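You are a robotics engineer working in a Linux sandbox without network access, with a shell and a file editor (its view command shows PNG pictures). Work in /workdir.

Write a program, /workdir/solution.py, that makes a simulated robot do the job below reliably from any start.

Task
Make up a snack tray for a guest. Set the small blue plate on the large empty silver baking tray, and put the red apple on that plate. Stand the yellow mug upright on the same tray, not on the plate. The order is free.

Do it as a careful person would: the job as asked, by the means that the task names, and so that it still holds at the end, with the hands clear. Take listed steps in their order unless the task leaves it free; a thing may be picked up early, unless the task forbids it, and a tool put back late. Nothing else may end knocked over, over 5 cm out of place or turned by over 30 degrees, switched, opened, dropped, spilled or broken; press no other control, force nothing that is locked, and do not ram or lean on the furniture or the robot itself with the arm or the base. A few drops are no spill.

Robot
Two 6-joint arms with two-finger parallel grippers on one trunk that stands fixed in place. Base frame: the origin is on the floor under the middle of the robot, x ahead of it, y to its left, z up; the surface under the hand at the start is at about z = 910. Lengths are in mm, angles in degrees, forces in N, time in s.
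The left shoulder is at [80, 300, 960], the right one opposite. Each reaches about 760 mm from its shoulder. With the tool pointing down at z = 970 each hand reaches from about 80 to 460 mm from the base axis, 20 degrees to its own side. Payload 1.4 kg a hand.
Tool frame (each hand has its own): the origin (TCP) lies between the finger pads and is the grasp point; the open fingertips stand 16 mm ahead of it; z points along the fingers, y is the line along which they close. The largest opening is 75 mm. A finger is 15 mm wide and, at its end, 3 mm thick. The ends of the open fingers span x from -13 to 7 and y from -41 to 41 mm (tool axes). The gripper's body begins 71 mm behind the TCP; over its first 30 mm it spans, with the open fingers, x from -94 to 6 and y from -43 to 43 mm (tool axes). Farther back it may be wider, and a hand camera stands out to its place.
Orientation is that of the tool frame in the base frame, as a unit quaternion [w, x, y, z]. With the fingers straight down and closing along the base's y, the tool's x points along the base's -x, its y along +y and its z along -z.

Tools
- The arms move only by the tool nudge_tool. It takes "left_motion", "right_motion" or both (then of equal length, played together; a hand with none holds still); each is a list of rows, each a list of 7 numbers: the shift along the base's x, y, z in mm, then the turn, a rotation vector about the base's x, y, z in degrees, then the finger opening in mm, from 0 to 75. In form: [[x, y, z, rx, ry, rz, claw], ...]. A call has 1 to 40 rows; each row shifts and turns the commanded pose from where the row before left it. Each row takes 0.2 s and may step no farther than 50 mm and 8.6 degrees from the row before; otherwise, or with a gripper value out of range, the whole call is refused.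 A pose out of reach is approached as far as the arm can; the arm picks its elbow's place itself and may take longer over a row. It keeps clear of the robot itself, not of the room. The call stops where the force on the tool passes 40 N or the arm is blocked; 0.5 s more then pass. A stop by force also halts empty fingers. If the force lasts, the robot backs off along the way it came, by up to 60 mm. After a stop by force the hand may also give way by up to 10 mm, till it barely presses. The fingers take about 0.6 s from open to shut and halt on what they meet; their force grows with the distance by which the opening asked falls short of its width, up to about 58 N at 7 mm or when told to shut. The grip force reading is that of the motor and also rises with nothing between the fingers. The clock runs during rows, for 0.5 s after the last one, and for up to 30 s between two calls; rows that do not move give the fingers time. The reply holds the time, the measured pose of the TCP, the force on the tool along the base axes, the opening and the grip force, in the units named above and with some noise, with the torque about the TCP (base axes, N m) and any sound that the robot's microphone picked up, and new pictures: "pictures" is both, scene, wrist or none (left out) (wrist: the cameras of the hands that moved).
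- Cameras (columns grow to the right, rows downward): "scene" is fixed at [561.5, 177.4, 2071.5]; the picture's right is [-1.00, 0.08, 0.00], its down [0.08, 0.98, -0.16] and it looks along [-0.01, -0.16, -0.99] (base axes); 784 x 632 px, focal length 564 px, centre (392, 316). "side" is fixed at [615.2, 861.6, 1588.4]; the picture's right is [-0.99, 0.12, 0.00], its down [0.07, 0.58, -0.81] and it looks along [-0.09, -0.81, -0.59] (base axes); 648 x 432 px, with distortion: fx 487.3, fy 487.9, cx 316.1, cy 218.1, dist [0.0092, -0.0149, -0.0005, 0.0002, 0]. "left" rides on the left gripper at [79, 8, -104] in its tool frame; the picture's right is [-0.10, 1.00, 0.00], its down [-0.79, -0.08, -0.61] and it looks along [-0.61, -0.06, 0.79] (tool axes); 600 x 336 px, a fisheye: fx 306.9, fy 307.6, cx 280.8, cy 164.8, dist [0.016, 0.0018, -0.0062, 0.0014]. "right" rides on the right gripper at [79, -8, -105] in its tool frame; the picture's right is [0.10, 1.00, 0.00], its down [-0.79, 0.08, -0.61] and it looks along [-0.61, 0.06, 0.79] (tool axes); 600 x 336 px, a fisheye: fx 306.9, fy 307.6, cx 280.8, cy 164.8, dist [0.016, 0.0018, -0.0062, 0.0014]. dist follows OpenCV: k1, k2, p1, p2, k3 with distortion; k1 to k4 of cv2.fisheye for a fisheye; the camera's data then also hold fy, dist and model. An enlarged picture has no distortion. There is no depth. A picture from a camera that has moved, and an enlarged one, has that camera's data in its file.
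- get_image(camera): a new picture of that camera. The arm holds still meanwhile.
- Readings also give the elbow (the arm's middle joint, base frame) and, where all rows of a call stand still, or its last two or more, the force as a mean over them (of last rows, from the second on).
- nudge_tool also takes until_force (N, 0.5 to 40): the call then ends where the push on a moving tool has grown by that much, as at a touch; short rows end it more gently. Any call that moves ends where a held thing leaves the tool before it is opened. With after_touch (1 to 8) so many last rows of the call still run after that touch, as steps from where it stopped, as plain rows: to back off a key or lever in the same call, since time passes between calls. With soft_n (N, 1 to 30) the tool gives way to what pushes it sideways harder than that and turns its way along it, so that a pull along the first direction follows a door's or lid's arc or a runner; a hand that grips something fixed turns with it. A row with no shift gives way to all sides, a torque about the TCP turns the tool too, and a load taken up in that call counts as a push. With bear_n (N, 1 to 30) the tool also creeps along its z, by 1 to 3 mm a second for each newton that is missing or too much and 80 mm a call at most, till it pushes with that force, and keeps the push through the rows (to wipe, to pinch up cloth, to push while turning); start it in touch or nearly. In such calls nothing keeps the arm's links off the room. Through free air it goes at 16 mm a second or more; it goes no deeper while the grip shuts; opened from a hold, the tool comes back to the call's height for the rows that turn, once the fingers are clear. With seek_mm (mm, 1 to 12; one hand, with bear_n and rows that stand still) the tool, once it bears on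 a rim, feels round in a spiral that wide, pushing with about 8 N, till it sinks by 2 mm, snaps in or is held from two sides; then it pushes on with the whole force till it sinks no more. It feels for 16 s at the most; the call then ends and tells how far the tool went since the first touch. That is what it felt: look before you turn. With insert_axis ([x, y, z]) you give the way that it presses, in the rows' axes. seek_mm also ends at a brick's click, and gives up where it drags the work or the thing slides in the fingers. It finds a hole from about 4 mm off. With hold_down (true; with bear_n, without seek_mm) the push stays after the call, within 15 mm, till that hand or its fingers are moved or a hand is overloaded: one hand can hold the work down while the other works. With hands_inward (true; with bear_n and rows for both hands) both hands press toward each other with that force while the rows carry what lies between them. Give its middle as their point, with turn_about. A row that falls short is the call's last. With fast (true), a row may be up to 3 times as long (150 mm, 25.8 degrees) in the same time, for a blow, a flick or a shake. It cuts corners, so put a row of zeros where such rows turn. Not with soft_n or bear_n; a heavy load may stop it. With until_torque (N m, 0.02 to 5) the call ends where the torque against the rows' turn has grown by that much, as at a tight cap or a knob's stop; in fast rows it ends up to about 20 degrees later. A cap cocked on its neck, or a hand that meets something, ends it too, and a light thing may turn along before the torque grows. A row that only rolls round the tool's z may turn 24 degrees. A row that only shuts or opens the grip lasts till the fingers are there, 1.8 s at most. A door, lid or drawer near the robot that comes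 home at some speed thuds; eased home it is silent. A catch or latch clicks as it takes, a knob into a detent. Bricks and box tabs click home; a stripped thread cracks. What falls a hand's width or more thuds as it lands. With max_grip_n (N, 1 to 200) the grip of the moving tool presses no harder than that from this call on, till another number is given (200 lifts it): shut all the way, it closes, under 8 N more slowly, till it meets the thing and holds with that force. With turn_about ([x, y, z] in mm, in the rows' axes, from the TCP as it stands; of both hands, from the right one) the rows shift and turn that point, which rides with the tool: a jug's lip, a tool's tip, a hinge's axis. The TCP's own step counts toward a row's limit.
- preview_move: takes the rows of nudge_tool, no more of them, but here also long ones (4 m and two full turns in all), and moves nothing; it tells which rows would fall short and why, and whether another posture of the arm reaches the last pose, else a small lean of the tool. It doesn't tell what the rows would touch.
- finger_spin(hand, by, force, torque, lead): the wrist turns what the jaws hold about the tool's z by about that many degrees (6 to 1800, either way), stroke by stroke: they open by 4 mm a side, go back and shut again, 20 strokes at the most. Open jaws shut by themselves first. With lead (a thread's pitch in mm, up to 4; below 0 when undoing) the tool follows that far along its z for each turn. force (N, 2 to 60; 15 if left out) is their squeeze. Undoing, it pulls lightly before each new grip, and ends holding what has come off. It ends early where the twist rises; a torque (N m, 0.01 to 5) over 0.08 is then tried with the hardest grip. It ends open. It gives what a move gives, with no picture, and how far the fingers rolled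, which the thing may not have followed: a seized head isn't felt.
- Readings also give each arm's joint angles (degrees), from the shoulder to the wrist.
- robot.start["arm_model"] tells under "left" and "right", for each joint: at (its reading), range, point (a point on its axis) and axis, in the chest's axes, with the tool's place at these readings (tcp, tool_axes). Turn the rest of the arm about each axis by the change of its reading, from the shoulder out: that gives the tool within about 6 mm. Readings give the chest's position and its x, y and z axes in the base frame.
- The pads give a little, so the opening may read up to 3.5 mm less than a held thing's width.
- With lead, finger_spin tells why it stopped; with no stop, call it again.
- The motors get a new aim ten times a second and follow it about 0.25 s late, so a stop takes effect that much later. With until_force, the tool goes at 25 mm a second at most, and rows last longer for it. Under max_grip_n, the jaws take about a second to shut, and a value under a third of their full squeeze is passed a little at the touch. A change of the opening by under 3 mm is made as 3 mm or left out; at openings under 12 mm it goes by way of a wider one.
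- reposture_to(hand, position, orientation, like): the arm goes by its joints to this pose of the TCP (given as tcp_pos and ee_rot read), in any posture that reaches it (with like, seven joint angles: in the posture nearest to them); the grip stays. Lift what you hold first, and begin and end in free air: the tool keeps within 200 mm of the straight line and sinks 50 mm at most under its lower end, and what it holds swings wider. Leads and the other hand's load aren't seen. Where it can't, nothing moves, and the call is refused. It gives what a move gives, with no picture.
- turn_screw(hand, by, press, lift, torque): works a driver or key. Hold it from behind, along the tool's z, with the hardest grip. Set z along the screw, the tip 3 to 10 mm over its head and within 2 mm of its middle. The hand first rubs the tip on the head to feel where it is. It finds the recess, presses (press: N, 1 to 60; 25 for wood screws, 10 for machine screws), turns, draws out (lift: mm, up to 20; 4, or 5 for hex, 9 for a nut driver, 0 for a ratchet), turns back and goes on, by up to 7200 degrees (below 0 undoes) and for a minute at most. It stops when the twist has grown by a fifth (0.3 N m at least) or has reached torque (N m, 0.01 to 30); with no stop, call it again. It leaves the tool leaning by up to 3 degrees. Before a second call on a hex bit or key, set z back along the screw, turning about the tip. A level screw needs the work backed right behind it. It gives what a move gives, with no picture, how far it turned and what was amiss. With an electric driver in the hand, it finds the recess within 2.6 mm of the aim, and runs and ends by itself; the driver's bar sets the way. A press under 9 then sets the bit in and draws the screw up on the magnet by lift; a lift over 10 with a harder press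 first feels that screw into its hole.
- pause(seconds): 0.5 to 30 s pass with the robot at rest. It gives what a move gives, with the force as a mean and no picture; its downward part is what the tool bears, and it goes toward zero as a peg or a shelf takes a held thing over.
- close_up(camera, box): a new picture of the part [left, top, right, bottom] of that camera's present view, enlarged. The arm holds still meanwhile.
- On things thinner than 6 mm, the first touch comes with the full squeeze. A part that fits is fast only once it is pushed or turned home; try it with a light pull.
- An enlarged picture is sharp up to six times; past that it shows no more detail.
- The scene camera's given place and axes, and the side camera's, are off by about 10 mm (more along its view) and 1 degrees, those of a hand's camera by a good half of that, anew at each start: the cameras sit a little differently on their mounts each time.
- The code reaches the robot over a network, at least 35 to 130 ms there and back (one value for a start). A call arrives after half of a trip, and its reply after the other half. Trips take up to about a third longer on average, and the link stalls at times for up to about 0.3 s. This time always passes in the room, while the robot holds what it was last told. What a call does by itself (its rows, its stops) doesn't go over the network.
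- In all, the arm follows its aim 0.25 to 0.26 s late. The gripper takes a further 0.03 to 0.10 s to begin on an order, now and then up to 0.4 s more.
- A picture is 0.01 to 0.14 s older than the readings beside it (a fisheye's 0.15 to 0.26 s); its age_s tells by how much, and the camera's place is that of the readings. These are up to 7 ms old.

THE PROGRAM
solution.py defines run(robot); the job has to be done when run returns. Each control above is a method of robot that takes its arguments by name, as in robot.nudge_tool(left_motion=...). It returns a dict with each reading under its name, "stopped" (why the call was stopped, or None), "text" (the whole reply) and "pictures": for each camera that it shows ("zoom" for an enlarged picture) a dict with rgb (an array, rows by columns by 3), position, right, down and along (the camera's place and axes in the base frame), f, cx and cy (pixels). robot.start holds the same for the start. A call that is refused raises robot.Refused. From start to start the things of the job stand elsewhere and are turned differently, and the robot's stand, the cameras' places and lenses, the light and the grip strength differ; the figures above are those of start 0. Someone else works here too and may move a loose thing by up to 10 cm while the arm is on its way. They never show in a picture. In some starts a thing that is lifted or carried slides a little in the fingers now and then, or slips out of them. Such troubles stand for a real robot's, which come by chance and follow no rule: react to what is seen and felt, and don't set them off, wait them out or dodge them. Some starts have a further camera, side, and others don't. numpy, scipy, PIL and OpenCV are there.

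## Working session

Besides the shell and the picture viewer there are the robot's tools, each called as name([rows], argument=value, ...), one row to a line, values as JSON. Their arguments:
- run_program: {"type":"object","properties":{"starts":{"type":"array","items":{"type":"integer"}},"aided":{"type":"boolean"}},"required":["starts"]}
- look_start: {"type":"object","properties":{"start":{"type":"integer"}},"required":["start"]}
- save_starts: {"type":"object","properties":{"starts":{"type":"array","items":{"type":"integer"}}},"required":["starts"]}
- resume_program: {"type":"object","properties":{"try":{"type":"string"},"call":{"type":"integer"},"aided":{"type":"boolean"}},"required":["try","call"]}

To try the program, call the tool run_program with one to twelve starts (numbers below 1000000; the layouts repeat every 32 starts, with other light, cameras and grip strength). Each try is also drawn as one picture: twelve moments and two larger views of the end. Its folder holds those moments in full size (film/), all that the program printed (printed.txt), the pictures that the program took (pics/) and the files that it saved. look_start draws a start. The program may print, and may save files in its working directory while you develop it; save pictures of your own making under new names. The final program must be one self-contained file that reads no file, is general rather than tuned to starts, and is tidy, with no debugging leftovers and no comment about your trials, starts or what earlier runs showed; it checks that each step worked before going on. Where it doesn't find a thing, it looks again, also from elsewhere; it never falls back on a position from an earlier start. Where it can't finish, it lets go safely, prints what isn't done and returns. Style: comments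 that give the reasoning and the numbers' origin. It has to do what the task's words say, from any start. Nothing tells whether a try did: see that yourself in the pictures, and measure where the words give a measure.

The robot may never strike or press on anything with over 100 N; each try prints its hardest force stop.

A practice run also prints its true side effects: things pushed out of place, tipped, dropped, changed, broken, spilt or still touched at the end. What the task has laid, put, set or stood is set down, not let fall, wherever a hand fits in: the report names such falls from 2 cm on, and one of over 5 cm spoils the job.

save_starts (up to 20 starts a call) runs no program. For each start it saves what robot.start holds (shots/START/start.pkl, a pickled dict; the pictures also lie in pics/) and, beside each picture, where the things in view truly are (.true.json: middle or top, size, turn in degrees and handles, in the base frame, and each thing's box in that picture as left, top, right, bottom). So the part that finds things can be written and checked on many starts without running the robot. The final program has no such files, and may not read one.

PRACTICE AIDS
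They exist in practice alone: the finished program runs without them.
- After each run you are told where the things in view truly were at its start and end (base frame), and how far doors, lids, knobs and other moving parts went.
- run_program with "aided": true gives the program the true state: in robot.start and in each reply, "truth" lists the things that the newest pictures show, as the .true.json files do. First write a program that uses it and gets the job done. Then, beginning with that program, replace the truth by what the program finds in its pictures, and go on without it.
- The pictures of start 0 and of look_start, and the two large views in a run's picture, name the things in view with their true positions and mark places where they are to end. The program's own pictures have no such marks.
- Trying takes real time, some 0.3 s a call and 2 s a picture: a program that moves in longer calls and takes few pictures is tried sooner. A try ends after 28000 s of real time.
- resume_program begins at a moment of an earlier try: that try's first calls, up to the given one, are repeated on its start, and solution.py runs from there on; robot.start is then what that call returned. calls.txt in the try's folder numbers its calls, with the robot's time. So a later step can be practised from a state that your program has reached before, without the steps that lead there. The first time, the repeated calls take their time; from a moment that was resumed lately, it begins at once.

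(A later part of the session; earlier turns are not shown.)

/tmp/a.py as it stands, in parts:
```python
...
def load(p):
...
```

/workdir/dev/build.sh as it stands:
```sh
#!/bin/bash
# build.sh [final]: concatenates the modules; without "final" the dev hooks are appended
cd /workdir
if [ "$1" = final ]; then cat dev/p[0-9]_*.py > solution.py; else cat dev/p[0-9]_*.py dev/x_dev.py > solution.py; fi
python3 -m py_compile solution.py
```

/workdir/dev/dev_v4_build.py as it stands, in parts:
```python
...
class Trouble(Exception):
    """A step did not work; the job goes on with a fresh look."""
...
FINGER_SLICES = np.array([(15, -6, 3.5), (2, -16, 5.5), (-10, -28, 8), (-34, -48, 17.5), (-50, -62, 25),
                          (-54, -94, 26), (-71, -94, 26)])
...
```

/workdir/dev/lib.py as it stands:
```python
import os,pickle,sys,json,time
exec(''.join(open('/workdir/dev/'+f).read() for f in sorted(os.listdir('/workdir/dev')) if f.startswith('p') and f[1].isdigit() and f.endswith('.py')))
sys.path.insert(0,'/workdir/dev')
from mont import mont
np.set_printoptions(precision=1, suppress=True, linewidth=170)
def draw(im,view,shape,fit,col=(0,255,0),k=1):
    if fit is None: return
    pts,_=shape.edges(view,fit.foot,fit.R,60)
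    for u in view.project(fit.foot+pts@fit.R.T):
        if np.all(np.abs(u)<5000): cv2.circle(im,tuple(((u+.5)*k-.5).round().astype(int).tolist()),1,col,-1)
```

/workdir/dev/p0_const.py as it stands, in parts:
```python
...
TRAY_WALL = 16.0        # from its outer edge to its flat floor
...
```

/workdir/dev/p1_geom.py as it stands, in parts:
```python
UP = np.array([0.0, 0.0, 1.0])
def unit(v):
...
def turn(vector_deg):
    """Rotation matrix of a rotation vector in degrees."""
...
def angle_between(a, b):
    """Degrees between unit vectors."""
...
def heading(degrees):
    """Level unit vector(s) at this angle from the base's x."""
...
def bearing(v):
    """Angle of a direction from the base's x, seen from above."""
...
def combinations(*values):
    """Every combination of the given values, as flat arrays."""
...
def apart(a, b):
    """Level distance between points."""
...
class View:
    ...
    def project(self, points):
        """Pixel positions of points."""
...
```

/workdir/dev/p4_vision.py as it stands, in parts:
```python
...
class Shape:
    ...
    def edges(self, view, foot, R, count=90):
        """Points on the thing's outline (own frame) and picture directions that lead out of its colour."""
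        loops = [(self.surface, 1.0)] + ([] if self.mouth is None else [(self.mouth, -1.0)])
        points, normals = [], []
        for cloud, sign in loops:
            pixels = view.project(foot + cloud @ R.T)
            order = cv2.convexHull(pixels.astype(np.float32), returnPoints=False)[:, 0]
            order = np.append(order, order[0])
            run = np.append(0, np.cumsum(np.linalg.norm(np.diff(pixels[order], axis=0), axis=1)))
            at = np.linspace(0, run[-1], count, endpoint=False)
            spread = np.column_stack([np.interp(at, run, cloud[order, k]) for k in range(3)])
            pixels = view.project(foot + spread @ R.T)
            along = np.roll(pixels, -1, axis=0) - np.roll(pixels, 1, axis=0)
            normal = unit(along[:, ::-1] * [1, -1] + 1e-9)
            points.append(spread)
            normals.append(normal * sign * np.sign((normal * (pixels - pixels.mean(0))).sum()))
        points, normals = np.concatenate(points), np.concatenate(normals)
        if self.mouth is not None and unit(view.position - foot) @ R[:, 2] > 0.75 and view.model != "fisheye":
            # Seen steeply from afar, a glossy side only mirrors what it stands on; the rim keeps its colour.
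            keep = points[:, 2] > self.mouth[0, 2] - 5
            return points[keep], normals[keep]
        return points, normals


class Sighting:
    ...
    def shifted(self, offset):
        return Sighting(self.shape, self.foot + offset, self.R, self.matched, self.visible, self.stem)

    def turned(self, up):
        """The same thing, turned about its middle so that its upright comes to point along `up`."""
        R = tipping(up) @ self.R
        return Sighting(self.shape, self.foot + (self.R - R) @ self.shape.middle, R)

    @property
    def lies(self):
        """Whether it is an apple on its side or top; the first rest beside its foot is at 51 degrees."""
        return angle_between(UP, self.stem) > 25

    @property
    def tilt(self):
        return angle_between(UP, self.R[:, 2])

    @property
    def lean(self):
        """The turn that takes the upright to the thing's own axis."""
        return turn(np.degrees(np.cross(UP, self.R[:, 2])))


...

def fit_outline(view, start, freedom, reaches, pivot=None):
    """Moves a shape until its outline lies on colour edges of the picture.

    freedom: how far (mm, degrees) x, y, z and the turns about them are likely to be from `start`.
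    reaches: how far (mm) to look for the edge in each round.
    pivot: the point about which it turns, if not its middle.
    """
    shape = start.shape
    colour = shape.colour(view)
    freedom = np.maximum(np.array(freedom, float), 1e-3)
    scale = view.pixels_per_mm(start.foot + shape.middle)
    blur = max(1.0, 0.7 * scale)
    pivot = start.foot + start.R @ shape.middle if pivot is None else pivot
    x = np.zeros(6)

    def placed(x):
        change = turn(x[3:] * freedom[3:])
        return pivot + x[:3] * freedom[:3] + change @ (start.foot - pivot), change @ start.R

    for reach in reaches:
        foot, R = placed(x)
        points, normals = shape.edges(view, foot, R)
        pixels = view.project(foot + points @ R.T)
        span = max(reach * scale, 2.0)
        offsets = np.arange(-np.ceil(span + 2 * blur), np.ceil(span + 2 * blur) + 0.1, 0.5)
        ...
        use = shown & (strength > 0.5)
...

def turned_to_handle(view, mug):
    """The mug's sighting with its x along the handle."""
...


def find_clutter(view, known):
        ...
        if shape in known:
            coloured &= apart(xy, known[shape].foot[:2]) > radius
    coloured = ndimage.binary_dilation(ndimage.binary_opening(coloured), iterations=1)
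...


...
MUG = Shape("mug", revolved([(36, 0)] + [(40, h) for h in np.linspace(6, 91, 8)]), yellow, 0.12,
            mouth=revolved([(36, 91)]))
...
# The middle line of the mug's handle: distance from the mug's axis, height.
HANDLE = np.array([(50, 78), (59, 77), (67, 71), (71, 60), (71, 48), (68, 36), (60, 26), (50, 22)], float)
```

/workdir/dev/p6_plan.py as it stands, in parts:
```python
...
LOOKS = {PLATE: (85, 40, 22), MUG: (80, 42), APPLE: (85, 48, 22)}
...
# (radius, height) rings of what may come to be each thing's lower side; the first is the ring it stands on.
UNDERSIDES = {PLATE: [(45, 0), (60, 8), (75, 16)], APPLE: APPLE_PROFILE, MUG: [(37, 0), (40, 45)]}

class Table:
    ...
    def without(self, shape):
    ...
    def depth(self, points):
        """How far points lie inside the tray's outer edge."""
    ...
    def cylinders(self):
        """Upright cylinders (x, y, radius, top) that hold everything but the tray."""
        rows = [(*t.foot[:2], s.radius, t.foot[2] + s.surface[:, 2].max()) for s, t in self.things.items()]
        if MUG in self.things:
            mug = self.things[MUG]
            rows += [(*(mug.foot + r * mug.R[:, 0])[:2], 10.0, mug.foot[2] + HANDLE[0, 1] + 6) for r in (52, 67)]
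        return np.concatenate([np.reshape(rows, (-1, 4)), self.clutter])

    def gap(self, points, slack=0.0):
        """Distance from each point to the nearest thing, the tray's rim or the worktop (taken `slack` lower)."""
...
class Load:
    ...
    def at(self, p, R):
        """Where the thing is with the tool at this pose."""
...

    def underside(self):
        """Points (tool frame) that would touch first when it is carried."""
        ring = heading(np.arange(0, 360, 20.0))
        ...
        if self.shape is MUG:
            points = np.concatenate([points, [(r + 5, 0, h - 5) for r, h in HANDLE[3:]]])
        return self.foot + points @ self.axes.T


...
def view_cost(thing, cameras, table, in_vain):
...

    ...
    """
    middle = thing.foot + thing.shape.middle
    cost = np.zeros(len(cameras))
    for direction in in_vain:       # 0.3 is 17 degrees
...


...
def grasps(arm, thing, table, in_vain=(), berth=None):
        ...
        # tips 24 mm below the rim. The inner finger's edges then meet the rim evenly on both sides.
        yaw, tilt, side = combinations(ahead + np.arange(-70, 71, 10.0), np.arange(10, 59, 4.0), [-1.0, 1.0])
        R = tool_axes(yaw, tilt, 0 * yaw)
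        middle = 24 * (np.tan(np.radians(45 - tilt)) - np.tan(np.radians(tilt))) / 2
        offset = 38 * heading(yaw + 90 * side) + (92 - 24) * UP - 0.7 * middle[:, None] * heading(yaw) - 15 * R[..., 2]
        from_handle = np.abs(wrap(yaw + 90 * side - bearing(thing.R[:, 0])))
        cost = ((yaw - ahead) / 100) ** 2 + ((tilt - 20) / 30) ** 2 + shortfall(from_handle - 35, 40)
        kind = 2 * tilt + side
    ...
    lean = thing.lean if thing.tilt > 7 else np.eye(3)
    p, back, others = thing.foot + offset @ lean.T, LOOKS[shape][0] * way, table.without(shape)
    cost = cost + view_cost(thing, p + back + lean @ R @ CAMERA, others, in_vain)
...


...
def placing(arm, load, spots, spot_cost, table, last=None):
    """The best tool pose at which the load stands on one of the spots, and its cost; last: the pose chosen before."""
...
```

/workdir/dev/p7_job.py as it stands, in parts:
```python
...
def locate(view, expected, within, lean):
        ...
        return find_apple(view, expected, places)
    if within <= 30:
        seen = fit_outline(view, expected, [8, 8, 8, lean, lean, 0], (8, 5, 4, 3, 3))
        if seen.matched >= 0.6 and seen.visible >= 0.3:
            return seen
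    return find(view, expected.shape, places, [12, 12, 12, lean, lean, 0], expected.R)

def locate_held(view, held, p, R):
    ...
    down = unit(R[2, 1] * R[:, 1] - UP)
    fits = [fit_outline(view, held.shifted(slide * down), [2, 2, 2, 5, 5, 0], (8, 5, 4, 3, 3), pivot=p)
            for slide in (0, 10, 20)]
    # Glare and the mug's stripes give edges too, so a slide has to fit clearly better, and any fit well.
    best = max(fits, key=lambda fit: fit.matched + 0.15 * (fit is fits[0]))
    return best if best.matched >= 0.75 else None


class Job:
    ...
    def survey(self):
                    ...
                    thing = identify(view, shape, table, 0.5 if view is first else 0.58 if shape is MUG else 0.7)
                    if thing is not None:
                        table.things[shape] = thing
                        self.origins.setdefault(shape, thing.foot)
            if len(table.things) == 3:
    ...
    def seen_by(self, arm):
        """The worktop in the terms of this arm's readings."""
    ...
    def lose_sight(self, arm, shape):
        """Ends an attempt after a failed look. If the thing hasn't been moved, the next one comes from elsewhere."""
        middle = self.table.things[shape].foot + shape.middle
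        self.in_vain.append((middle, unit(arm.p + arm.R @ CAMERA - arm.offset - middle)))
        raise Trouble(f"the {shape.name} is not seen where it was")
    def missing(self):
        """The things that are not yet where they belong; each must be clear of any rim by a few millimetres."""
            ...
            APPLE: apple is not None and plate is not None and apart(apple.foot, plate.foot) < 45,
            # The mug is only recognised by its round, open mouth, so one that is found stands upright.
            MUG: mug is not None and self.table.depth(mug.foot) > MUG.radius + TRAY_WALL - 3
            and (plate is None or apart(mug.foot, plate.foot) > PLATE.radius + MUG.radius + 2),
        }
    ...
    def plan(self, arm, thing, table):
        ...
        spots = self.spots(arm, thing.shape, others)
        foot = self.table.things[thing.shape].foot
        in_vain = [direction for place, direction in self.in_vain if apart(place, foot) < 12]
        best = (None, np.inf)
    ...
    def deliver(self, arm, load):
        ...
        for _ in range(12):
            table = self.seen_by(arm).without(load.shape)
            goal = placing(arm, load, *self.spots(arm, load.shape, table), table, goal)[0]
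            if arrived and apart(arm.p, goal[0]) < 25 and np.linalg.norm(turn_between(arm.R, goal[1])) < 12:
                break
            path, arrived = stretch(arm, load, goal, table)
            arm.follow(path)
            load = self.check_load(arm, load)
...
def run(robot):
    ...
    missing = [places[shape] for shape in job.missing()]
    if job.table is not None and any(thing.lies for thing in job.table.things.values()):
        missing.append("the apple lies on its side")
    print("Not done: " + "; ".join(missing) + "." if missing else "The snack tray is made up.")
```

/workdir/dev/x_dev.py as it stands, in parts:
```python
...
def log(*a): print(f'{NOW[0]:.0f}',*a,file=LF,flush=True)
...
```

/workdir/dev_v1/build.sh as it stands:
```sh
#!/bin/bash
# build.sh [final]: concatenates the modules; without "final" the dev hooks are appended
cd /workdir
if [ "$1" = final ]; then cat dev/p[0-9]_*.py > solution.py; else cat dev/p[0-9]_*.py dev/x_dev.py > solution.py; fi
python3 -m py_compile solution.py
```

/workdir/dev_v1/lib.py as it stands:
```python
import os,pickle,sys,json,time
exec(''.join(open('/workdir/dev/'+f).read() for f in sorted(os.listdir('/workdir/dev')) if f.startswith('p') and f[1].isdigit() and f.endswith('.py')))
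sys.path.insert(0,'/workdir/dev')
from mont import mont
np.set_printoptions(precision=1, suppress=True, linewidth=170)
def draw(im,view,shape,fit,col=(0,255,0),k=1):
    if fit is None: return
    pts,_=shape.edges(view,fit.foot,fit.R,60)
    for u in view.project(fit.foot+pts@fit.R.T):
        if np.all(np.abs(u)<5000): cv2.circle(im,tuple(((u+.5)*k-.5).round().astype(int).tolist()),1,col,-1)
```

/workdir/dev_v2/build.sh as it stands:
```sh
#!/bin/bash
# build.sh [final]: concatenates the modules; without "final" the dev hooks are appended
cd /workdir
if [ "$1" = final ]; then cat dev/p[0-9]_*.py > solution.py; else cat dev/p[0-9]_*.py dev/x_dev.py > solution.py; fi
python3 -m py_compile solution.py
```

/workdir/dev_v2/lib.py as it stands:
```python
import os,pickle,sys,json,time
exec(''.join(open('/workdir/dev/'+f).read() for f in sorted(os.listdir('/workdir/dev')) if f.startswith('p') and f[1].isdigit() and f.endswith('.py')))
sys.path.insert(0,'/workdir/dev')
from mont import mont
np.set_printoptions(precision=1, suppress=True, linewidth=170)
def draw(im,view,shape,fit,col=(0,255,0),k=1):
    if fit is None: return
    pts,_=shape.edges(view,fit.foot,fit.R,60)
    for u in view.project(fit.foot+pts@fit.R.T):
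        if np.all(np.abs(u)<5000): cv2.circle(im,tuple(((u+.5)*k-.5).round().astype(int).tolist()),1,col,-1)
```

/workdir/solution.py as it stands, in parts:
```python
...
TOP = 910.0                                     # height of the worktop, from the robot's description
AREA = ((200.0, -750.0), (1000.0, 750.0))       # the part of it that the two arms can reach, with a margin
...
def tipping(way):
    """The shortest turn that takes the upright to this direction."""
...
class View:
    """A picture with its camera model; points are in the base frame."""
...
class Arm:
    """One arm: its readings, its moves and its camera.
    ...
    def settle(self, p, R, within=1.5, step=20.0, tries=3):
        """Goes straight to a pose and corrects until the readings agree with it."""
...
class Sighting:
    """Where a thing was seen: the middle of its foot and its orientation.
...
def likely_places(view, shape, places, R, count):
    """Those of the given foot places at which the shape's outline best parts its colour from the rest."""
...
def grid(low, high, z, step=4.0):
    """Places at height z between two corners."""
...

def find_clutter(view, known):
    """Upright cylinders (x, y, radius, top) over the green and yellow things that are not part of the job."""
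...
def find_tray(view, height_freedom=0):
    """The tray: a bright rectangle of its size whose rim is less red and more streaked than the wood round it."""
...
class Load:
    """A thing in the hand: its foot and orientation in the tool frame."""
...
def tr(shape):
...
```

```bash
cd /workdir && grep -n "def edges\|def fit_outline\|def locate_held\|def check_load\|^HANDLE\|^HEADROOM\|def deliver\|class Load" dev/p*.py && python3 - <<'E'
def sub(f,a,b):
    s=open(f).read(); assert s.count(a)==1,(f,a,s.count(a)); open(f,'w').write(s.replace(a,b))
import glob
def anysub(a,b):
    fs=[f for f in glob.glob('dev/p[0-9]_*.py') if a in open(f).read()]; assert len(fs)==1,(a,fs); sub(fs[0],a,b)
anysub("""        loops = [(self.surface, 1.0)] + ([] if self.mouth is None else [(self.mouth, -1.0)])
""","""        loops = [(self.surface, 1.0)]
        if self.mouth is not None and (view.position - foot) @ R[:, 2] > self.mouth[0, 2] + 5:
            loops.append((self.mouth, -1.0))
""")
anysub("""def fit_outline(view, start, freedom, reaches, pivot=None):""","""def fit_outline(view, start, freedom, reaches, pivot=None, edges=None):""")
anysub("""    pivot: the point about which it turns, if not its middle.
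""","""    pivot: the point about which it turns, if not its middle.
    edges: a function to use instead of the shape's own.
""")
anysub("""        points, normals = shape.edges(view, foot, R)
        pixels = view.project(foot + points @ R.T)
        span""","""        points, normals = (edges or shape.edges)(view, foot, R)
        pixels = view.project(foot + points @ R.T)
        span""")
anysub("""def turned_to_handle(view, mug):""",'''def striped_edges(view, foot, R):
    """The mug's edges from close by, where those of its stripes are the sharpest, and free of glare."""
    points, normals = MUG.edges(view, foot, R, 60)
    near_side = MUG.radius * heading(bearing((view.position - foot) @ R) + np.linspace(-55, 55, 12))
    for stripe in STRIPES:
        for height, sign in zip(stripe, (1, -1)):
            arc = near_side + height * UP
            along = np.gradient(view.project(foot + arc @ R.T), axis=0)
            points, normals = np.vstack([points, arc]), np.vstack([normals, sign * unit(along[:, ::-1] * [1, -1])])
    return points, normals


def turned_to_handle(view, mug):''')
anysub("""(60, 26), (50, 22)], float)
""","""(60, 26), (50, 22)], float)
STRIPES = [(54.0, 61.5), (67.0, 74.5)]      # the heights between which the mug is white
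""")
anysub("""    fits = [fit_outline(view, held.shifted(slide * down), [2, 2, 2, 5, 5, 0], (8, 5, 4, 3, 3), pivot=p)
            for slide in (0, 10, 20)]
    # Glare and the mug's stripes give edges too, so a slide has to fit clearly better, and any fit well.
    best = max(fits, key=lambda fit: fit.matched + 0.15 * (fit is fits[0]))
    return best if best.matched >= 0.75 else None
""","""    # Glare gives edges too, so a slide has to fit clearly better, and any fit well. The mug matches by 0.7 at
    # least, and by under 0.6 where one stripe is taken for the other.
    edges, least, slides = (striped_edges, 0.62, (0, 7, 14, 21)) if held.shape is MUG else (None, 0.75, (0, 10, 20))
    fits = [fit_outline(view, held.shifted(slide * down), [2, 2, 2, 5, 5, 0], (8, 5, 4, 3, 3), p, edges)
            for slide in slides]
    best = max(fits, key=lambda fit: fit.matched + 0.15 * (fit is fits[0]))
    return best if best.matched >= least else None
""")
anysub('''    def underside(self):
''','''    @property
    def barely_held(self):
        """Whether it is a mug that has slid so far that the fingertips reach less than 8 mm below its rim."""
        return self.shape is MUG and ([0, 0, FINGER_SLICES[0, 0]] - self.foot) @ self.axes[:, 2] > 92 - 8

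    def underside(self):
''')
anysub("""            table = self.seen_by(arm).without(load.shape)
            goal = placing(""","""            table = self.seen_by(arm).without(load.shape)
            # Rather than carry on, it is stood down and taken anew, at the first place with 10 mm of room round it.
            below = np.append(load.at(*arm.pose).foot[:2], table.floor)
            if load.barely_held and table.gap(below, slack=100) > MUG.radius + 10:
                raise Trouble("the mug has slid to the fingertips")
            goal = placing(""")
E
dev/build.sh; grep -n "def recover" -A10 dev/p7_job.py
```

```text
dev/p4_vision.py:28:    def edges(self, view, foot, R, count=90):
dev/p4_vision.py:106:def fit_outline(view, start, freedom, reaches, pivot=None):
dev/p4_vision.py:363:HANDLE = np.array([(50, 78), (59, 77), (67, 71), (71, 60), (71, 48), (68, 36), (60, 26), (50, 22)], float)
dev/p6_plan.py:12:HEADROOM = {PLATE: 22.0, MUG: 28.0, APPLE: 22.0}
dev/p6_plan.py:65:class Load:
dev/p7_job.py:46:def locate_held(view, held, p, R):
dev/p7_job.py:353:    def check_load(self, arm, load):
dev/p7_job.py:370:    def deliver(self, arm, load):
420:    def recover(self, arm, shape):
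421-        """After a trouble, sets down what the hand may still hold and takes the arm out of the way."""
422-        for step in (lambda: self.holds(arm, shape) and self.lower(arm, arm.p - 60 * UP, arm.R),
423-                     lambda: self.let_go(arm, shape), lambda: self.park(arm)):
424-            try:
425-                step()
426-            except Trouble as trouble:
427-                print("While backing off:", trouble)
428-
429-    def work(self):
430-        """Goes on until nothing is missing, or nothing more can be done about it."""
```

```bash
cd /workdir && cat > dev/x_shallow.py <<'E'

# test hook: the first pinch of the mug is made 19 mm too high, and the reaction is put off by 0 to 2 looks
_grip0=Arm.grip; ST={'n':0,'skip':0}
def _grip1(arm,o,**k):
    if o==0 and arm.opening==40 and ST['n']==0:
        ST['n']=1; ST['skip']=int(abs(arm.p[0]))%3; log('SHALLOW, skip',ST['skip']); arm.settle(arm.p+19*UP,arm.R)
    _grip0(arm,o,**k)
Arm.grip=_grip1
_bh=Load.barely_held.fget
def _bh1(self):
    r=_bh(self)
    if r and ST['skip']>0: ST['skip']-=1; return False
    return r
Load.barely_held=property(_bh1)
E
cat dev/p[0-9]_*.py dev/x_dev.py dev/x_shallow.py > solution.py; python3 -m py_compile solution.py
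```

```text
(no output)
```

run_program(starts=[496,478,469,472,483,497], aided=true)

```text
start 496: the program ran to its end; ended at 235 s after 161 calls; force stops 0; side effects: none; picture: runs/050_start496/film.png
truly, at the start (base frame, mm): small plate middle [490.0, -401.0, 934.0], turned -5.0 degrees; baking tray middle [596.0, -121.0, 919.0], turned -178.0 degrees; eating apple middle [731.0, 139.0, 940.0], turned -58.0 degrees; mug middle [433.0, 325.0, 956.0], turned 134.0 degrees; granite worktop saver middle [580.0, -500.0, 917.0], turned -178.0 degrees; crockery cupboard left door middle [394.0, 162.0, 498.0], turned to 0.0 degrees (shut 0.0, open 100.0); sink cupboard left door middle [132.0, -712.0, 498.0], turned to 0.0 degrees (shut 0.0, open 84.0); wrapped biscuit middle [663.0, -368.0, 937.0], turned -160.0 degrees; wrapped biscuit middle [665.0, -365.0, 928.0], turned -120.0 degrees
truly, at the end (base frame, mm): small plate middle [621.0, -97.0, 924.0], turned 26.0 degrees; baking tray middle [596.0, -121.0, 919.0], turned -178.0 degrees; eating apple middle [613.0, -99.0, 949.0], turned -75.0 degrees; mug middle [463.0, -59.0, 960.0], turned 137.0 degrees; granite worktop saver middle [580.0, -500.0, 917.0], turned -178.0 degrees
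truly, parts that move: crockery cupboard left door turns from 0 (shut) to 100 (open) degrees: 0 at the start, 0 to 0 on the way, 0 at the end; sink cupboard left door turns from 0 (shut) to 84 (open) degrees: 0 at the start, 0 to 0 on the way, 0 at the end; crockery cupboard right door turns from 0 (shut) to 88 (open) degrees: 0 at the start, 0 to 0 on the way, 0 at the end
Looking again: the left arm stopped: stopped in row 7 (left hand): the held thing left the tool; the commanded pose is now the measured one
The snack tray is made up.

start 478: the program ran to its end; ended at 261 s after 186 calls; force stops 0; side effects: none; picture: runs/050_start478/film.png
truly, at the start (base frame, mm): small plate middle [520.0, -295.0, 934.0], turned -156.0 degrees; baking tray middle [579.0, 26.0, 919.0], turned -12.0 degrees; eating apple middle [634.0, 269.0, 940.0], turned -34.0 degrees; mug middle [425.0, 279.0, 956.0], turned 160.0 degrees; granite worktop saver middle [580.0, -400.0, 917.0], turned -178.0 degrees; wrapped biscuit middle [663.0, -268.0, 937.0], turned -160.0 degrees; wrapped biscuit middle [665.0, -265.0, 928.0], turned -120.0 degrees; crockery cupboard right door middle [394.0, -254.0, 498.0], turned to 0.0 degrees (shut 0.0, open 88.0); crockery cupboard left door middle [394.0, 262.0, 498.0], turned to 0.0 degrees (shut 0.0, open 100.0)
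truly, at the end (base frame, mm): small plate middle [609.0, 46.0, 924.0], turned -120.0 degrees; baking tray middle [579.0, 26.0, 919.0], turned -12.0 degrees; eating apple middle [620.0, 42.0, 949.0], turned -74.0 degrees; mug middle [457.0, 25.0, 960.0], turned 121.0 degrees; granite worktop saver middle [580.0, -400.0, 917.0], turned -178.0 degrees
truly, parts that move: crockery cupboard right door turns from 0 (shut) to 88 (open) degrees: 0 at the start, 0 to 0 on the way, 0 at the end; crockery cupboard left door turns from 0 (shut) to 100 (open) degrees: 0 at the start, 0 to 0 on the way, 0 at the end
Looking again: the mug has slid to the fingertips
Looking again: the left arm stopped: stopped in row 2 (left hand): the held thing left the tool; the commanded pose is now the measured one
The snack tray is made up.

start 469: the program ran to its end; ended at 237 s after 166 calls; force stops 0; side effects: none; picture: runs/050_start469/film.png
truly, at the start (base frame, mm): small plate middle [503.0, -393.0, 934.0], turned 64.0 degrees; baking tray middle [479.0, 47.0, 919.0], turned 169.0 degrees; eating apple middle [716.0, 348.0, 940.0], turned -173.0 degrees; mug middle [461.0, 390.0, 956.0], turned -126.0 degrees; granite worktop saver middle [530.0, -350.0, 917.0], turned -178.0 degrees; teapot lid middle [578.0, -745.0, 1037.0], turned -180.0 degrees; lettuce heart middle [728.0, 420.0, 933.0], turned -180.0 degrees
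truly, at the end (base frame, mm): small plate middle [551.0, 54.0, 924.0], turned 112.0 degrees; baking tray middle [479.0, 47.0, 919.0], turned 170.0 degrees; eating apple middle [556.0, 61.0, 949.0], turned 127.0 degrees; mug middle [365.0, 81.0, 960.0], turned -176.0 degrees; granite worktop saver middle [530.0, -350.0, 917.0], turned -178.0 degrees
Looking again: the mug has slid to the fingertips
The snack tray is made up.

start 472: the program ran to its end; ended at 224 s after 155 calls; force stops 0; side effects: none; picture: runs/050_start472/film.png
truly, at the start (base frame, mm): small plate middle [490.0, -287.0, 934.0], turned -4.0 degrees; baking tray middle [624.0, 85.0, 919.0], turned -177.0 degrees; eating apple middle [738.0, 310.0, 940.0], turned -118.0 degrees; mug middle [426.0, 322.0, 956.0], turned 20.0 degrees; granite worktop saver middle [580.0, -350.0, 917.0], turned -178.0 degrees; wrapped biscuit middle [663.0, -218.0, 937.0], turned -160.0 degrees; wrapped biscuit middle [665.0, -215.0, 928.0], turned -120.0 degrees; crockery cupboard right door middle [394.0, -204.0, 498.0], turned to 0.0 degrees (shut 0.0, open 88.0)
truly, at the end (base frame, mm): small plate middle [661.0, 103.0, 924.0], turned 16.0 degrees; baking tray middle [624.0, 85.0, 919.0], turned -177.0 degrees; eating apple middle [665.0, 100.0, 949.0], turned -116.0 degrees; mug middle [509.0, 109.0, 960.0], turned -33.0 degrees; granite worktop saver middle [580.0, -350.0, 917.0], turned -178.0 degrees
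truly, parts that move: crockery cupboard right door turns from 0 (shut) to 88 (open) degrees: 0 at the start, 0 to 0 on the way, 0 at the end
Looking again: the left arm stopped: stopped in row 3 (left hand): the held thing left the tool; the commanded pose is now the measured one
The snack tray is made up.

start 483: the program ran to its end; ended at 229 s after 156 calls; force stops 0; side effects: none; picture: runs/050_start483/film.png
truly, at the start (base frame, mm): small plate middle [511.0, -333.0, 934.0], turned 89.0 degrees; baking tray middle [544.0, 107.0, 919.0], turned -167.0 degrees; eating apple middle [642.0, 465.0, 940.0], turned -62.0 degrees; mug middle [433.0, 380.0, 956.0], turned -133.0 degrees; granite worktop saver middle [580.0, -300.0, 917.0], turned -178.0 degrees; crockery cupboard left door middle [394.0, 362.0, 498.0], turned to 0.0 degrees (shut 0.0, open 100.0); teapot lid middle [628.0, -695.0, 1037.0], turned -180.0 degrees; teapot middle [622.0, -698.0, 969.0], turned -152.0 degrees
truly, at the end (base frame, mm): small plate middle [588.0, 144.0, 924.0], turned 126.0 degrees; baking tray middle [544.0, 107.0, 919.0], turned -167.0 degrees; eating apple middle [603.0, 140.0, 949.0], turned -77.0 degrees; mug middle [435.0, 76.0, 960.0], turned -176.0 degrees; granite worktop saver middle [580.0, -300.0, 917.0], turned -178.0 degrees
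truly, parts that move: crockery cupboard left door turns from 0 (shut) to 100 (open) degrees: 0 at the start, 0 to 0 on the way, 0 at the end
Looking again: the plate is not seen where it was
Looking again: the mug has slid to the fingertips
The snack tray is made up.

start 497: the program ran to its end; ended at 276 s after 190 calls; force stops 0; side effects: none; picture: runs/050_start497/film.png
truly, at the start (base frame, mm): small plate middle [520.0, -451.0, 934.0], turned 153.0 degrees; baking tray middle [523.0, 9.0, 919.0], turned 14.0 degrees; eating apple middle [674.0, 268.0, 940.0], turned 143.0 degrees; mug middle [551.0, 408.0, 956.0], turned 27.0 degrees; granite worktop saver middle [580.0, -400.0, 917.0], turned -178.0 degrees; crockery cupboard left door middle [394.0, 262.0, 498.0], turned to 0.0 degrees (shut 0.0, open 100.0); sink cupboard left door middle [132.0, -612.0, 498.0], turned to 0.0 degrees (shut 0.0, open 84.0)
truly, at the end (base frame, mm): small plate middle [568.0, 42.0, 924.0], turned -102.0 degrees; baking tray middle [523.0, 9.0, 919.0], turned 14.0 degrees; eating apple middle [557.0, 45.0, 949.0], turned 89.0 degrees; mug middle [441.0, -4.0, 960.0], turned -24.0 degrees; granite worktop saver middle [580.0, -400.0, 917.0], turned -178.0 degrees
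truly, parts that move: crockery cupboard left door turns from 0 (shut) to 100 (open) degrees: 0 at the start, 0 to 0 on the way, 0 at the end; sink cupboard left door turns from 0 (shut) to 84 (open) degrees: 0 at the start, 0 to 0 on the way, 0 at the end
Looking again: the mug is not seen where it was
Looking again: the mug has slid to the fingertips
The snack tray is made up.
```

```bash
cd /workdir && for s in 496 478 469 472 483 497; do echo "== $s"; sed -n '/SHALLOW/,/recovered/p' runs/050_start$s/log.txt | grep -v "settle\|bearings\|TEXT" | sed 's/ tool \[[^]]*\]//; s/locate mug//' | cut -c1-150; done
```

```text
== 496
154 SHALLOW, skip 1
157    grip 0.0 3.0 58.7 [ 469.4  342.1 1020.4]
161  v26  [474.6 301.9 945.3] d [ 16.   -6.  -18.7] up [-8.2  1.8] m0.81 v0.83 w3.0 T[463.2 302.7 978. ] tilt4 yaw163
163 TROUBLE the left arm stopped: stopped in row 7 (left hand): the held thing left the tool; the commanded pose is now the measured one
163 recover at [ 482.3  261.1 1065.8] 0.0 T[493.5 297.6 956. ] tilt0 yaw166
165    grip 40.0 40.0 0.0 [ 482.3  261.4 1065.8]
170    move 14 to [ 222.5  394.  1064.2] tilt 33.0 err [-1.8  0.3  4.5] zmax 1125.0
170 recovered T[493.5 297.6 956. ] tilt0 yaw166
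== 478
86 SHALLOW, skip 0
90    grip 0.0 3.4 50.2 [ 437.1  238.1 1005.7]
94  v14  [441.1 273.3 929.5] d [ -4.4  -2.5 -17.4] up [0.6 0.6] m0.88 v0.79 w3.4 T[438.4 272.3 978. ] tilt1 yaw165
94 TROUBLE the mug has slid to the fingertips
94 recover at [ 437.2  238.3 1028.4] 3.4 T[438.4 272.3 978. ] tilt1 yaw165
94   LOWER to [437.2 238.3 968.4] tilt 26.0 yaw -4
101      down [1025.7, 1018.5, 1012.6, 1006.8, 1006.3, 1005.5, 1004.8, 1004.1]
102    grip 40.0 40.6 0.0 [ 437.6  236.8 1004.8]
107    move 9 to [ 222.6  394.  1064.3] tilt 34.0 err [ 0.4 -0.1  4.7] zmax 1081.0
107 recovered T[439.5 271.6 956. ] tilt0 yaw166
== 469
158 SHALLOW, skip 0
160    grip 0.0 3.1 60.0 [ 460.8  442.3 1013.3]
164  v27  [483.  412.2 935.8] d [  3.8   3.2 -20.3] up [-2.1 -1.5] m0.91 v0.84 w3.1 T[476.9 410.2 977. ] tilt1 yaw-116
164 TROUBLE the mug has slid to the fingertips
164 recover at [ 461.7  442.9 1036.4] 3.1 T[476.9 410.2 977. ] tilt1 yaw-116
164   LOWER to [461.7 442.9 976.4] tilt 23.0 yaw 14
173      down [1030.6, 1024.1, 1017.9, 1014.5, 1013.6, 1013.8, 1013.3, 1012.4]
174    grip 40.0 40.1 0.0 [ 460.9  444.1 1013.3]
179    move 9 to [ 222.5  394.  1064.3] tilt 33.0 err [-0.6 -1.   2. ] zmax 1100.0
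179 recovered T[476.9 410.2 956. ] tilt0 yaw-116
== 472
154 SHALLOW, skip 2
157    grip 0.0 3.4 56.4 [ 407.6  349.6 1008. ]
161  v25  [417.2 311.1 934.7] d [  6.1   0.9 -19.1] up [0.8 1.8] m0.89 v0.78 w3.4 T[412.7 316.4 982. ] tilt1 yaw25
163 TROUBLE the left arm stopped: stopped in row 3 (left hand): the held thing left the tool; the commanded pose is now the measured one
163 recover at [ 411.1  350.1 1064.2] 0.0 T[410.5 334.6 956. ] tilt0 yaw14
164    grip 40.0 40.0 0.1 [ 411.2  349.9 1064.2]
168    move 9 to [ 222.5  393.6 1064.4] tilt 33.0 err [-0.1  1.2  2.4] zmax 1135.0
168 recovered T[410.5 334.6 956. ] tilt0 yaw14
== 483
121 SHALLOW, skip 2
123    grip 0.0 6.4 58.7 [ 432.1  426.4 1004.8]
127  v18  [445.8 394.1 931.2] d [ -0.5   0.  -17.9] up [ 1.1 -0.5] m0.87 v0.80 w6.4 T[445.3 395.2 981. ] tilt1 yaw-133
130    move 9 to [ 444.4  321.8 1034.8] tilt 21.0 err [-0.4  0.6 -1.8] zmax 1035.0
131  v19  [448.1 282.6 933.8] d [ 0.7 -2.6 -1.1] up [1.3 1.2] m0.83 v0.80 w6.4 T[447.1 285.8 985. ] tilt1 yaw-147
134    move 10 to [ 454.9  215.9 1052.8] tilt 22.0 err [-2.  -0.1  2.6] zmax 1053.0
134  v20  [447.9 175.  955.8] d [-0.5 -1.9 -0. ] up [1.1 1.6] m0.79 v0.80 w6.4 T[ 447.1  178.6 1006. ] tilt1 yaw-162
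139    move 9 to [ 466.3  110.9 1053.7] tilt 22.0 err [1.8 1.4 0.1] zmax 1054.0
140  v21  [455.5  74.5 953.5] d [ 0.  -1.2  0.2] up [-0.   0.7] m0.76 v0.81 w6.4 T[ 454.    77.3 1003. ] tilt2 yaw-176
140 TROUBLE the mug has slid to the fingertips
140 recover at [ 467.9  111.9 1053.9] 6.4 T[ 454.    77.3 1003. ] tilt2 yaw-176
140   LOWER to [467.9 111.9 993.9] tilt 22.0 yaw -24
152      down [1043.5, 1037.4, 1031.1, 1024.1, 1018.6, 1013.4, 1012.2, 1011.2, 1010.4, 1010.2]
153    grip 40.0 40.5 0.2 [ 465.   114.9 1010.5]
158    move 13 to [ 222.4  394.  1064.4] tilt 33.0 err [-1.2 -0.7  1.1] zmax 1110.0
158 recovered T[453.   77.3 960. ] tilt0 yaw-176
== 497
189 SHALLOW, skip 1
191    grip 0.0 5.6 56.5 [ 608.3  454.1 1010.4]
196  v29  [638.  417.7 947.6] d [ 11.1   2.2 -15.5] up [-5.9  4. ] m0.92 v0.77 w5.6 T[626.2 421.4 986. ] tilt3 yaw40
199    move 9 to [ 567.2  354.9 1040.8] tilt 42.0 err [ 0.7  1.  -5.6] zmax 1041.0
199  v30  [587.2 314.  941.6] d [ 0.6 -0.3 -0.5] up [-3.5  3.8] m0.85 v0.77 w5.6 T[577.7 321.4 981. ] tilt2 yaw25
199 TROUBLE the mug has slid to the fingertips
199 recover at [ 567.9  355.9 1035. ] 5.6 T[577.7 321.4 981. ] tilt2 yaw25
199   LOWER to [567.9 355.9 975. ] tilt 42.0 yaw 3
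207      down [1028.6, 1022.8, 1016.6, 1011.1, 1010.8, 1011.3, 1010.1, 1009.0]
208    grip 40.0 39.6 0.1 [ 573.3  357.7 1009.3]
213    move 12 to [ 222.4  393.7 1064.5] tilt 34.0 err [ 1.4 -0.2  3.8] zmax 1092.0
213 recovered T[581.8 322.1 956. ] tilt0 yaw26
```

```bash
cd /workdir && dev/build.sh final && cp solution.py dev/final_v7.py && cp dev/final_v6.py solution.py
python3 - <<'E'
def anysub(a,b):
    import glob
    fs=[f for f in glob.glob('dev/p[0-9]_*.py') if a in open(f).read()]; assert len(fs)==1,(a,fs)
    s=open(fs[0]).read(); assert s.count(a)==1; open(fs[0],'w').write(s.replace(a,b))
anysub('''def find_clutter(view, known):''','''def find_lying_mug(view):
    """A mug on its side, in the picture of a fixed camera, or None. Its stripes tell which end is the mouth."""
    fits = []
    for way in heading(np.arange(0, 180, 20.0)):
        R = tipping(way)
        for place in likely_places(view, MUG, grid(*AREA, TOP + MUG.radius), R, 1):
            for start in Sighting(MUG, place, R), Sighting(MUG, place + 2 * R @ MUG.middle, tipping(-way)):
                fit = fit_outline(view, start, [10, 10, 0, 0, 0, 10], (9, 6, 4))
                fits.append(fit_outline(view, fit, [3, 3, 0, 0, 0, 3], (4, 3, 3), edges=striped_edges))
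    best = max(fits, key=lambda fit: fit.matched, default=None)
    return turned_to_handle(view, best) if best is not None and best.matched >= LEAST else None


def find_clutter(view, known):''')
E
cat > dev/t_lie.py <<'E'
exec(open('/workdir/dev/lib.py').read())
from PIL import Image
import glob, multiprocessing as mp
LEAST=0
def load(f):
    pic=json.load(open(f[:-4]+'.json')); pic['rgb']=np.array(Image.open(f).convert('RGB')); return View(pic)
def one(f):
    v=load(f); tr=find_tray(v,6)
    if tr is not None: v.position[2]+=TOP-tr.foot[2]
    t=time.time(); m=find_lying_mug(v)
    return f,time.time()-t,m and (m.matched,m.foot,m.R)
if __name__=='__main__':
    print(one('/workdir/runs/047_start478/pics/094_scene.png'))
    F=sorted(glob.glob('/workdir/runs/04[3-8]_*/pics/011_scene.png'))
    with mp.Pool(2) as P: out=P.map(one,F)
    print(len(out),np.sort([round(100*o[2][0]) if o[2] else 0 for o in out]))
E
python3 dev/t_lie.py; python3 - <<'E'
import pickle,glob
s=pickle.load(open(sorted(glob.glob('/workdir/shots/*/start.pkl'))[0],'rb')); print(s['arm_model']['left']['range'])
E
```

```text
('/workdir/runs/047_start478/pics/094_scene.png', 2.227752447128296, (np.float64(0.8518518518518519), array([438.9, 226.3, 950. ]), array([[-0.8, -0.5,  0.2],
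       [ 0.2,  0.1,  1. ],
       [-0.5,  0.9, -0. ]])))
43 [29 29 29 30 32 32 33 33 33 34 34 34 34 34 35 35 35 36 36 36 37 37 37 37 38 38 39 39 39 40 40 40 40 42 42 43 43 44 48 49 53 56 67]
[[-148.0, 173.0], [-88.0, 118.0], [0.0, 0.0], [2.0, 175.0], [-88.0, 88.0], [2.0, 178.0], [-118.0, 118.0]]
```

```bash
cd /workdir && cat > dev/ed.py <<'E'
import glob
def sub(a,b):
    fs=[f for f in glob.glob('/workdir/dev/p[0-9]_*.py') if a in open(f).read()]; assert len(fs)==1,(a,fs)
    s=open(fs[0]).read(); assert s.count(a)==1,a; open(fs[0],'w').write(s.replace(a,b))
E
PYTHONPATH=dev python3 - <<'E'
from ed import sub
sub("best.matched >= LEAST else None","best.matched >= 0.7 else None")
sub('''        """Whether it is an apple on its side or top; the first rest beside its foot is at 51 degrees."""
        return angle_between(UP, self.stem) > 25
''','''        """Whether it has fallen over; the apple's first rest beside its foot is at 51 degrees."""
        return max(angle_between(UP, self.stem), self.tilt) > 45

    @property
    def middle(self):
        return self.foot + self.R @ self.shape.middle
''')
sub("        return turn(np.degrees(np.cross(UP, self.R[:, 2])))","        return tipping(self.R[:, 2])")
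sub("    pivot = start.foot + start.R @ shape.middle if pivot is None else pivot","    pivot = start.middle if pivot is None else pivot")
sub("            coloured &= apart(xy, known[shape].foot[:2]) > radius","            coloured &= apart(xy, known[shape].middle[:2]) > radius")
sub('''        rows = [(*t.foot[:2], s.radius, t.foot[2] + s.surface[:, 2].max()) for s, t in self.things.items()]
        if MUG in self.things:
            mug = self.things[MUG]
            rows += [(*(mug.foot + r * mug.R[:, 0])[:2], 10.0, mug.foot[2] + HANDLE[0, 1] + 6) for r in (52, 67)]
''','''        rows = []
        for shape, thing in self.things.items():
            points = thing.foot + shape.surface @ thing.R.T
            rows.append((*thing.middle[:2], apart(points, thing.middle).max(), points[:, 2].max()))
            if shape is MUG:
                rows += [(x, y, 10.0, z + 7) for x, y, z in thing.foot + HANDLE[::2] @ thing.R[:, ::2].T]
''')
sub("MUG: [(37, 0), (40, 45)]}","MUG: [(37, 0), (40, 45), (40, 91)]}")
sub("for r, h in HANDLE[3:]]])","for r, h in HANDLE]])")
sub("""    middle = thing.foot + thing.shape.middle
    cost = np.zeros(len(cameras))""","""    middle = thing.middle
    cost = np.zeros(len(cameras))""")
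sub("""        yaw, tilt, side = combinations(ahead + np.arange(-70, 71, 10.0), np.arange(10, 59, 4.0), [-1.0, 1.0])
""","""        # A lying mug is taken alike, from its upper side; set down, it is then turned upright as any load is.
        ahead = bearing(thing.R[:, 2]) if thing.lies else ahead
        yaw, tilt, side = combinations(ahead + np.arange(-70, 71, 10.0), np.arange(10, 59, 4.0), [-1.0, 1.0])
""")
sub("bearing(thing.R[:, 0])))\n        cost = ((yaw - ahead) / 100)","bearing(thing.R[:, 0] @ thing.lean)))\n        cost = ((yaw - ahead) / 100)")
sub("p, back, others = thing.foot + offset @ lean.T, LOOKS[shape][0] * way, table.without(shape)","p, back, others = thing.foot + offset @ lean.T, LOOKS[shape][0] * way @ lean.T, table.without(shape)")
sub('''    if within <= 30:
        seen = fit_outline(view, expected, [8, 8, 8, lean, lean, 0], (8, 5, 4, 3, 3))
''','''    turns = lean * (1 - expected.R[:, 2] ** 2)      # a turn about its own axis doesn't show
    if within <= 30:
        seen = fit_outline(view, expected, [8, 8, 8, *turns], (8, 5, 4, 3, 3))
''')
sub("places, [12, 12, 12, lean, lean, 0], expected.R)","places, [12, 12, 12, *turns], expected.R)")
sub('''                    if thing is not None:
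                        table.things[shape] = thing
''','''                    if thing is None and shape is MUG and view is first:
                        thing = find_lying_mug(view)
                    if thing is not None:
                        table.things[shape] = thing
''')
sub("        middle = self.table.things[shape].foot + shape.middle\n        self.in_vain","        middle = self.table.things[shape].middle\n        self.in_vain")
sub('''        foot = self.table.things[thing.shape].foot
        in_vain = [direction for place, direction in self.in_vain if apart(place, foot) < 12]''','''        middle = self.table.things[thing.shape].middle
        in_vain = [direction for place, direction in self.in_vain if apart(place, middle) < 12]''')
sub('''            # The mug is only recognised by its round, open mouth, so one that is found stands upright.
            MUG: mug is not None and self.table.depth(mug.foot) > MUG.radius + TRAY_WALL - 3
''','''            MUG: mug is not None and not mug.lies and self.table.depth(mug.foot) > MUG.radius + TRAY_WALL - 3
''')
sub('''    if job.table is not None and any(thing.lies for thing in job.table.things.values()):
        missing.append("the apple lies on its side")
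''','''    if job.table is not None:
        missing += [f"the {shape.name} lies on its side" for shape, thing in job.table.things.items() if thing.lies]
''')
E
grep -n "\.foot + APPLE.middle\|@ APPLE.middle\|\.lies" dev/p*.py | cut -c1-170; sed -n 1,40p dev/t_right.py; cat dev/x_tumble1.py
```

```text
dev/p4_vision.py:233:    middle = expected.foot + APPLE.middle
dev/p4_vision.py:261:    middle = apple.foot + APPLE.middle
dev/p6_plan.py:196:        ahead = bearing(thing.R[:, 2]) if thing.lies else ahead
dev/p7_job.py:50:        middle = held.foot + held.R @ APPLE.middle
dev/p7_job.py:52:        between_pads = seen is not None and abs((seen.foot + APPLE.middle - p) @ R[:, 1]) < 6
dev/p7_job.py:53:        return held.shifted(seen.foot + APPLE.middle - middle) if between_pads else None
dev/p7_job.py:138:        view, middle = View(self.robot.start["pictures"]["scene"]), apple.foot + APPLE.middle
dev/p7_job.py:206:            MUG: mug is not None and not mug.lies and self.table.depth(mug.foot) > MUG.radius + TRAY_WALL - 3
dev/p7_job.py:223:        if APPLE not in self.table.things or not self.table.things[APPLE].lies or MUG not in self.origins:
dev/p7_job.py:483:        missing += [f"the {shape.name} lies on its side" for shape, thing in job.table.things.items() if thing.lies]
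exec(open('dev/t_plan.py').read().split('def one(')[0])
def put(job,shape,o=None):
    table=job.table; arm,g=job.choose_arm(shape); th=table.things[shape]; others=table.without(shape)
    p,R=g.pose(th); load=Load(th.turned(g.up),p,R)
    goal,c=placing(arm,load,*job.spots(arm,shape,others),others); p2,R2=goal
    new=load.at(p2,R2); table.things[shape]=Sighting(shape,new.foot,turn([0,0,bearing(new.R[:,0])]))
    if shape is not APPLE: return
    gap=min(clearance(arm,np.array([p,p2]),np.array([R,R2]),75,others)); room=min(arm.linkage.solve(*x)[1] for x in ((p,R),goal))
    arm.p,arm.R=p+25*UP,R; arm.width=64; full=[]
    for k in range(10):
        path,last=stretch(arm,load,goal,others); arm.p,arm.R=path[-1]; full+=path
        if last: break
    ps,Rs=stacked(full); q,rm=arm.linkage.solve(ps,Rs); h=(ps+Rs@(load.foot+load.axes@APPLE.middle))[:,2].max()-940
    stem=R2@R.T@th.stem; left=angle_between(UP,stem)
    rest=[0,51,87,125,180][np.searchsorted([24,69,106,152],left)]
    table.things[APPLE]=Sighting(APPLE,new.foot*[1,1,0]+TOP*UP,np.eye(3),stem=turn(rest*heading(bearing(stem)+90))@UP)
    f=lambda p,R: f'{wrap(bearing(R[:,1])-90-bearing(p-arm.linkage.foot)):.0f}/{np.degrees(np.arctan2(-R[2,0],-R[2,2])):.0f}'
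    return dict(gap=gap,room=room,h=h,way=rm.min(),jump=np.abs(np.diff(q,axis=0)).max(),left=left,arm=arm.side[0]+f(p,R)+'>'+f(p2,R2))
def one(a):
    s,tilt,where,seed=a; rng=np.random.default_rng(seed)
    rb=Rb(); rb.start=pickle.load(open(f'shots/{s}/start.pkl','rb')); job=Job(rb); job.table=table=table_of(s); job.origins={k:t.foot for k,t in table.things.items()}
    job.next_thing([PLATE,APPLE,MUG]); put(job,PLATE)
    job.mug_first=True; put(job,MUG)
    mf=job.mug_first; job.mug_first=False
    if where: table.things[APPLE]=Sighting(APPLE,table.things[PLATE].foot+5*UP+rng.uniform(0,25)*heading(rng.uniform(0,360)),np.eye(3))
    table.things[APPLE].stem=turn(tilt*heading(rng.uniform(0,360)))@UP; steps=[]; t0=time.time()
    while table.things[APPLE].lies and len(steps)<4: job.berth=job.berth_for_apple(); steps.append(put(job,APPLE))
    return a,mf,steps,table.things[APPLE].lies,(time.time()-t0)/len(steps)
if __name__=='__main__':
    import multiprocessing as mp
    jobs=[(s,[51,87,125,180,87,51][(s+w*3)%6],w,s*2+w) for s in eval(sys.argv[1]) for w in (s//2%2,)]
    with mp.Pool(2) as P: out=P.map(one,jobs)
    for a,mf,steps,lies,t in sorted(out,key=lambda o:o[0][1:3]):
        odd=lies or any(x['gap']<8 or x['room']<3 or x['h']>48 or x['way']<-1 or x['jump']>20 for x in steps)
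        if odd or 'all' in sys.argv: print(a[:3],'LIES'*int(lies),' | '.join(x['arm']+' '+' '.join(f'{k[0]}{v:.0f}' for k,v in x.items() if k!='arm') for x in steps))
    for tilt in (51,87,125,180): print(tilt,np.bincount([len(o[2])+o[3] for o in out if o[0][1]==tilt],minlength=6)[1:],'last left',np.sort([o[2][-1]['left'] for o in out if o[0][1]==tilt]).round())
    print('time',np.mean([o[4] for o in out]))

# ---- tumble test: tips the apple once, where it stood or near the plate ----
_deliver=Job.deliver
TUMBLED=[]
def deliver(job,arm,load):
    if load.shape is not APPLE or TUMBLED: return _deliver(job,arm,load)
    TUMBLED.append(1)
    rng=np.random.default_rng(int(job.robot.start['pictures']['scene']['rgb'].sum()))
    for _ in range(rng.choice([0,0,1,4])):
        table=job.seen_by(arm).without(APPLE)
        goal=placing(arm,load,*job.spots(arm,APPLE,table),table)[0]
        path,last=stretch(arm,load,goal,table); arm.follow(path)
        if last: break
    table=job.seen_by(arm).without(APPLE)
    z=max(arm.p[2],table.floor+62)
    for _ in range(200):
        R=turn(rng.uniform(40,70)*heading(rng.uniform(0,360)))@arm.R; p=np.append(arm.p[:2],z)
        if arm.linkage.solve(p,R)[1]>3 and clearance(arm,p[None],R[None],75,table)[0]>15: break
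    else: p,R=arm.pose
    arm.follow(line(arm.pose,(p,R),15)); arm.grip(75.0); raise Trouble('tumbled')
Job.deliver=deliver
```

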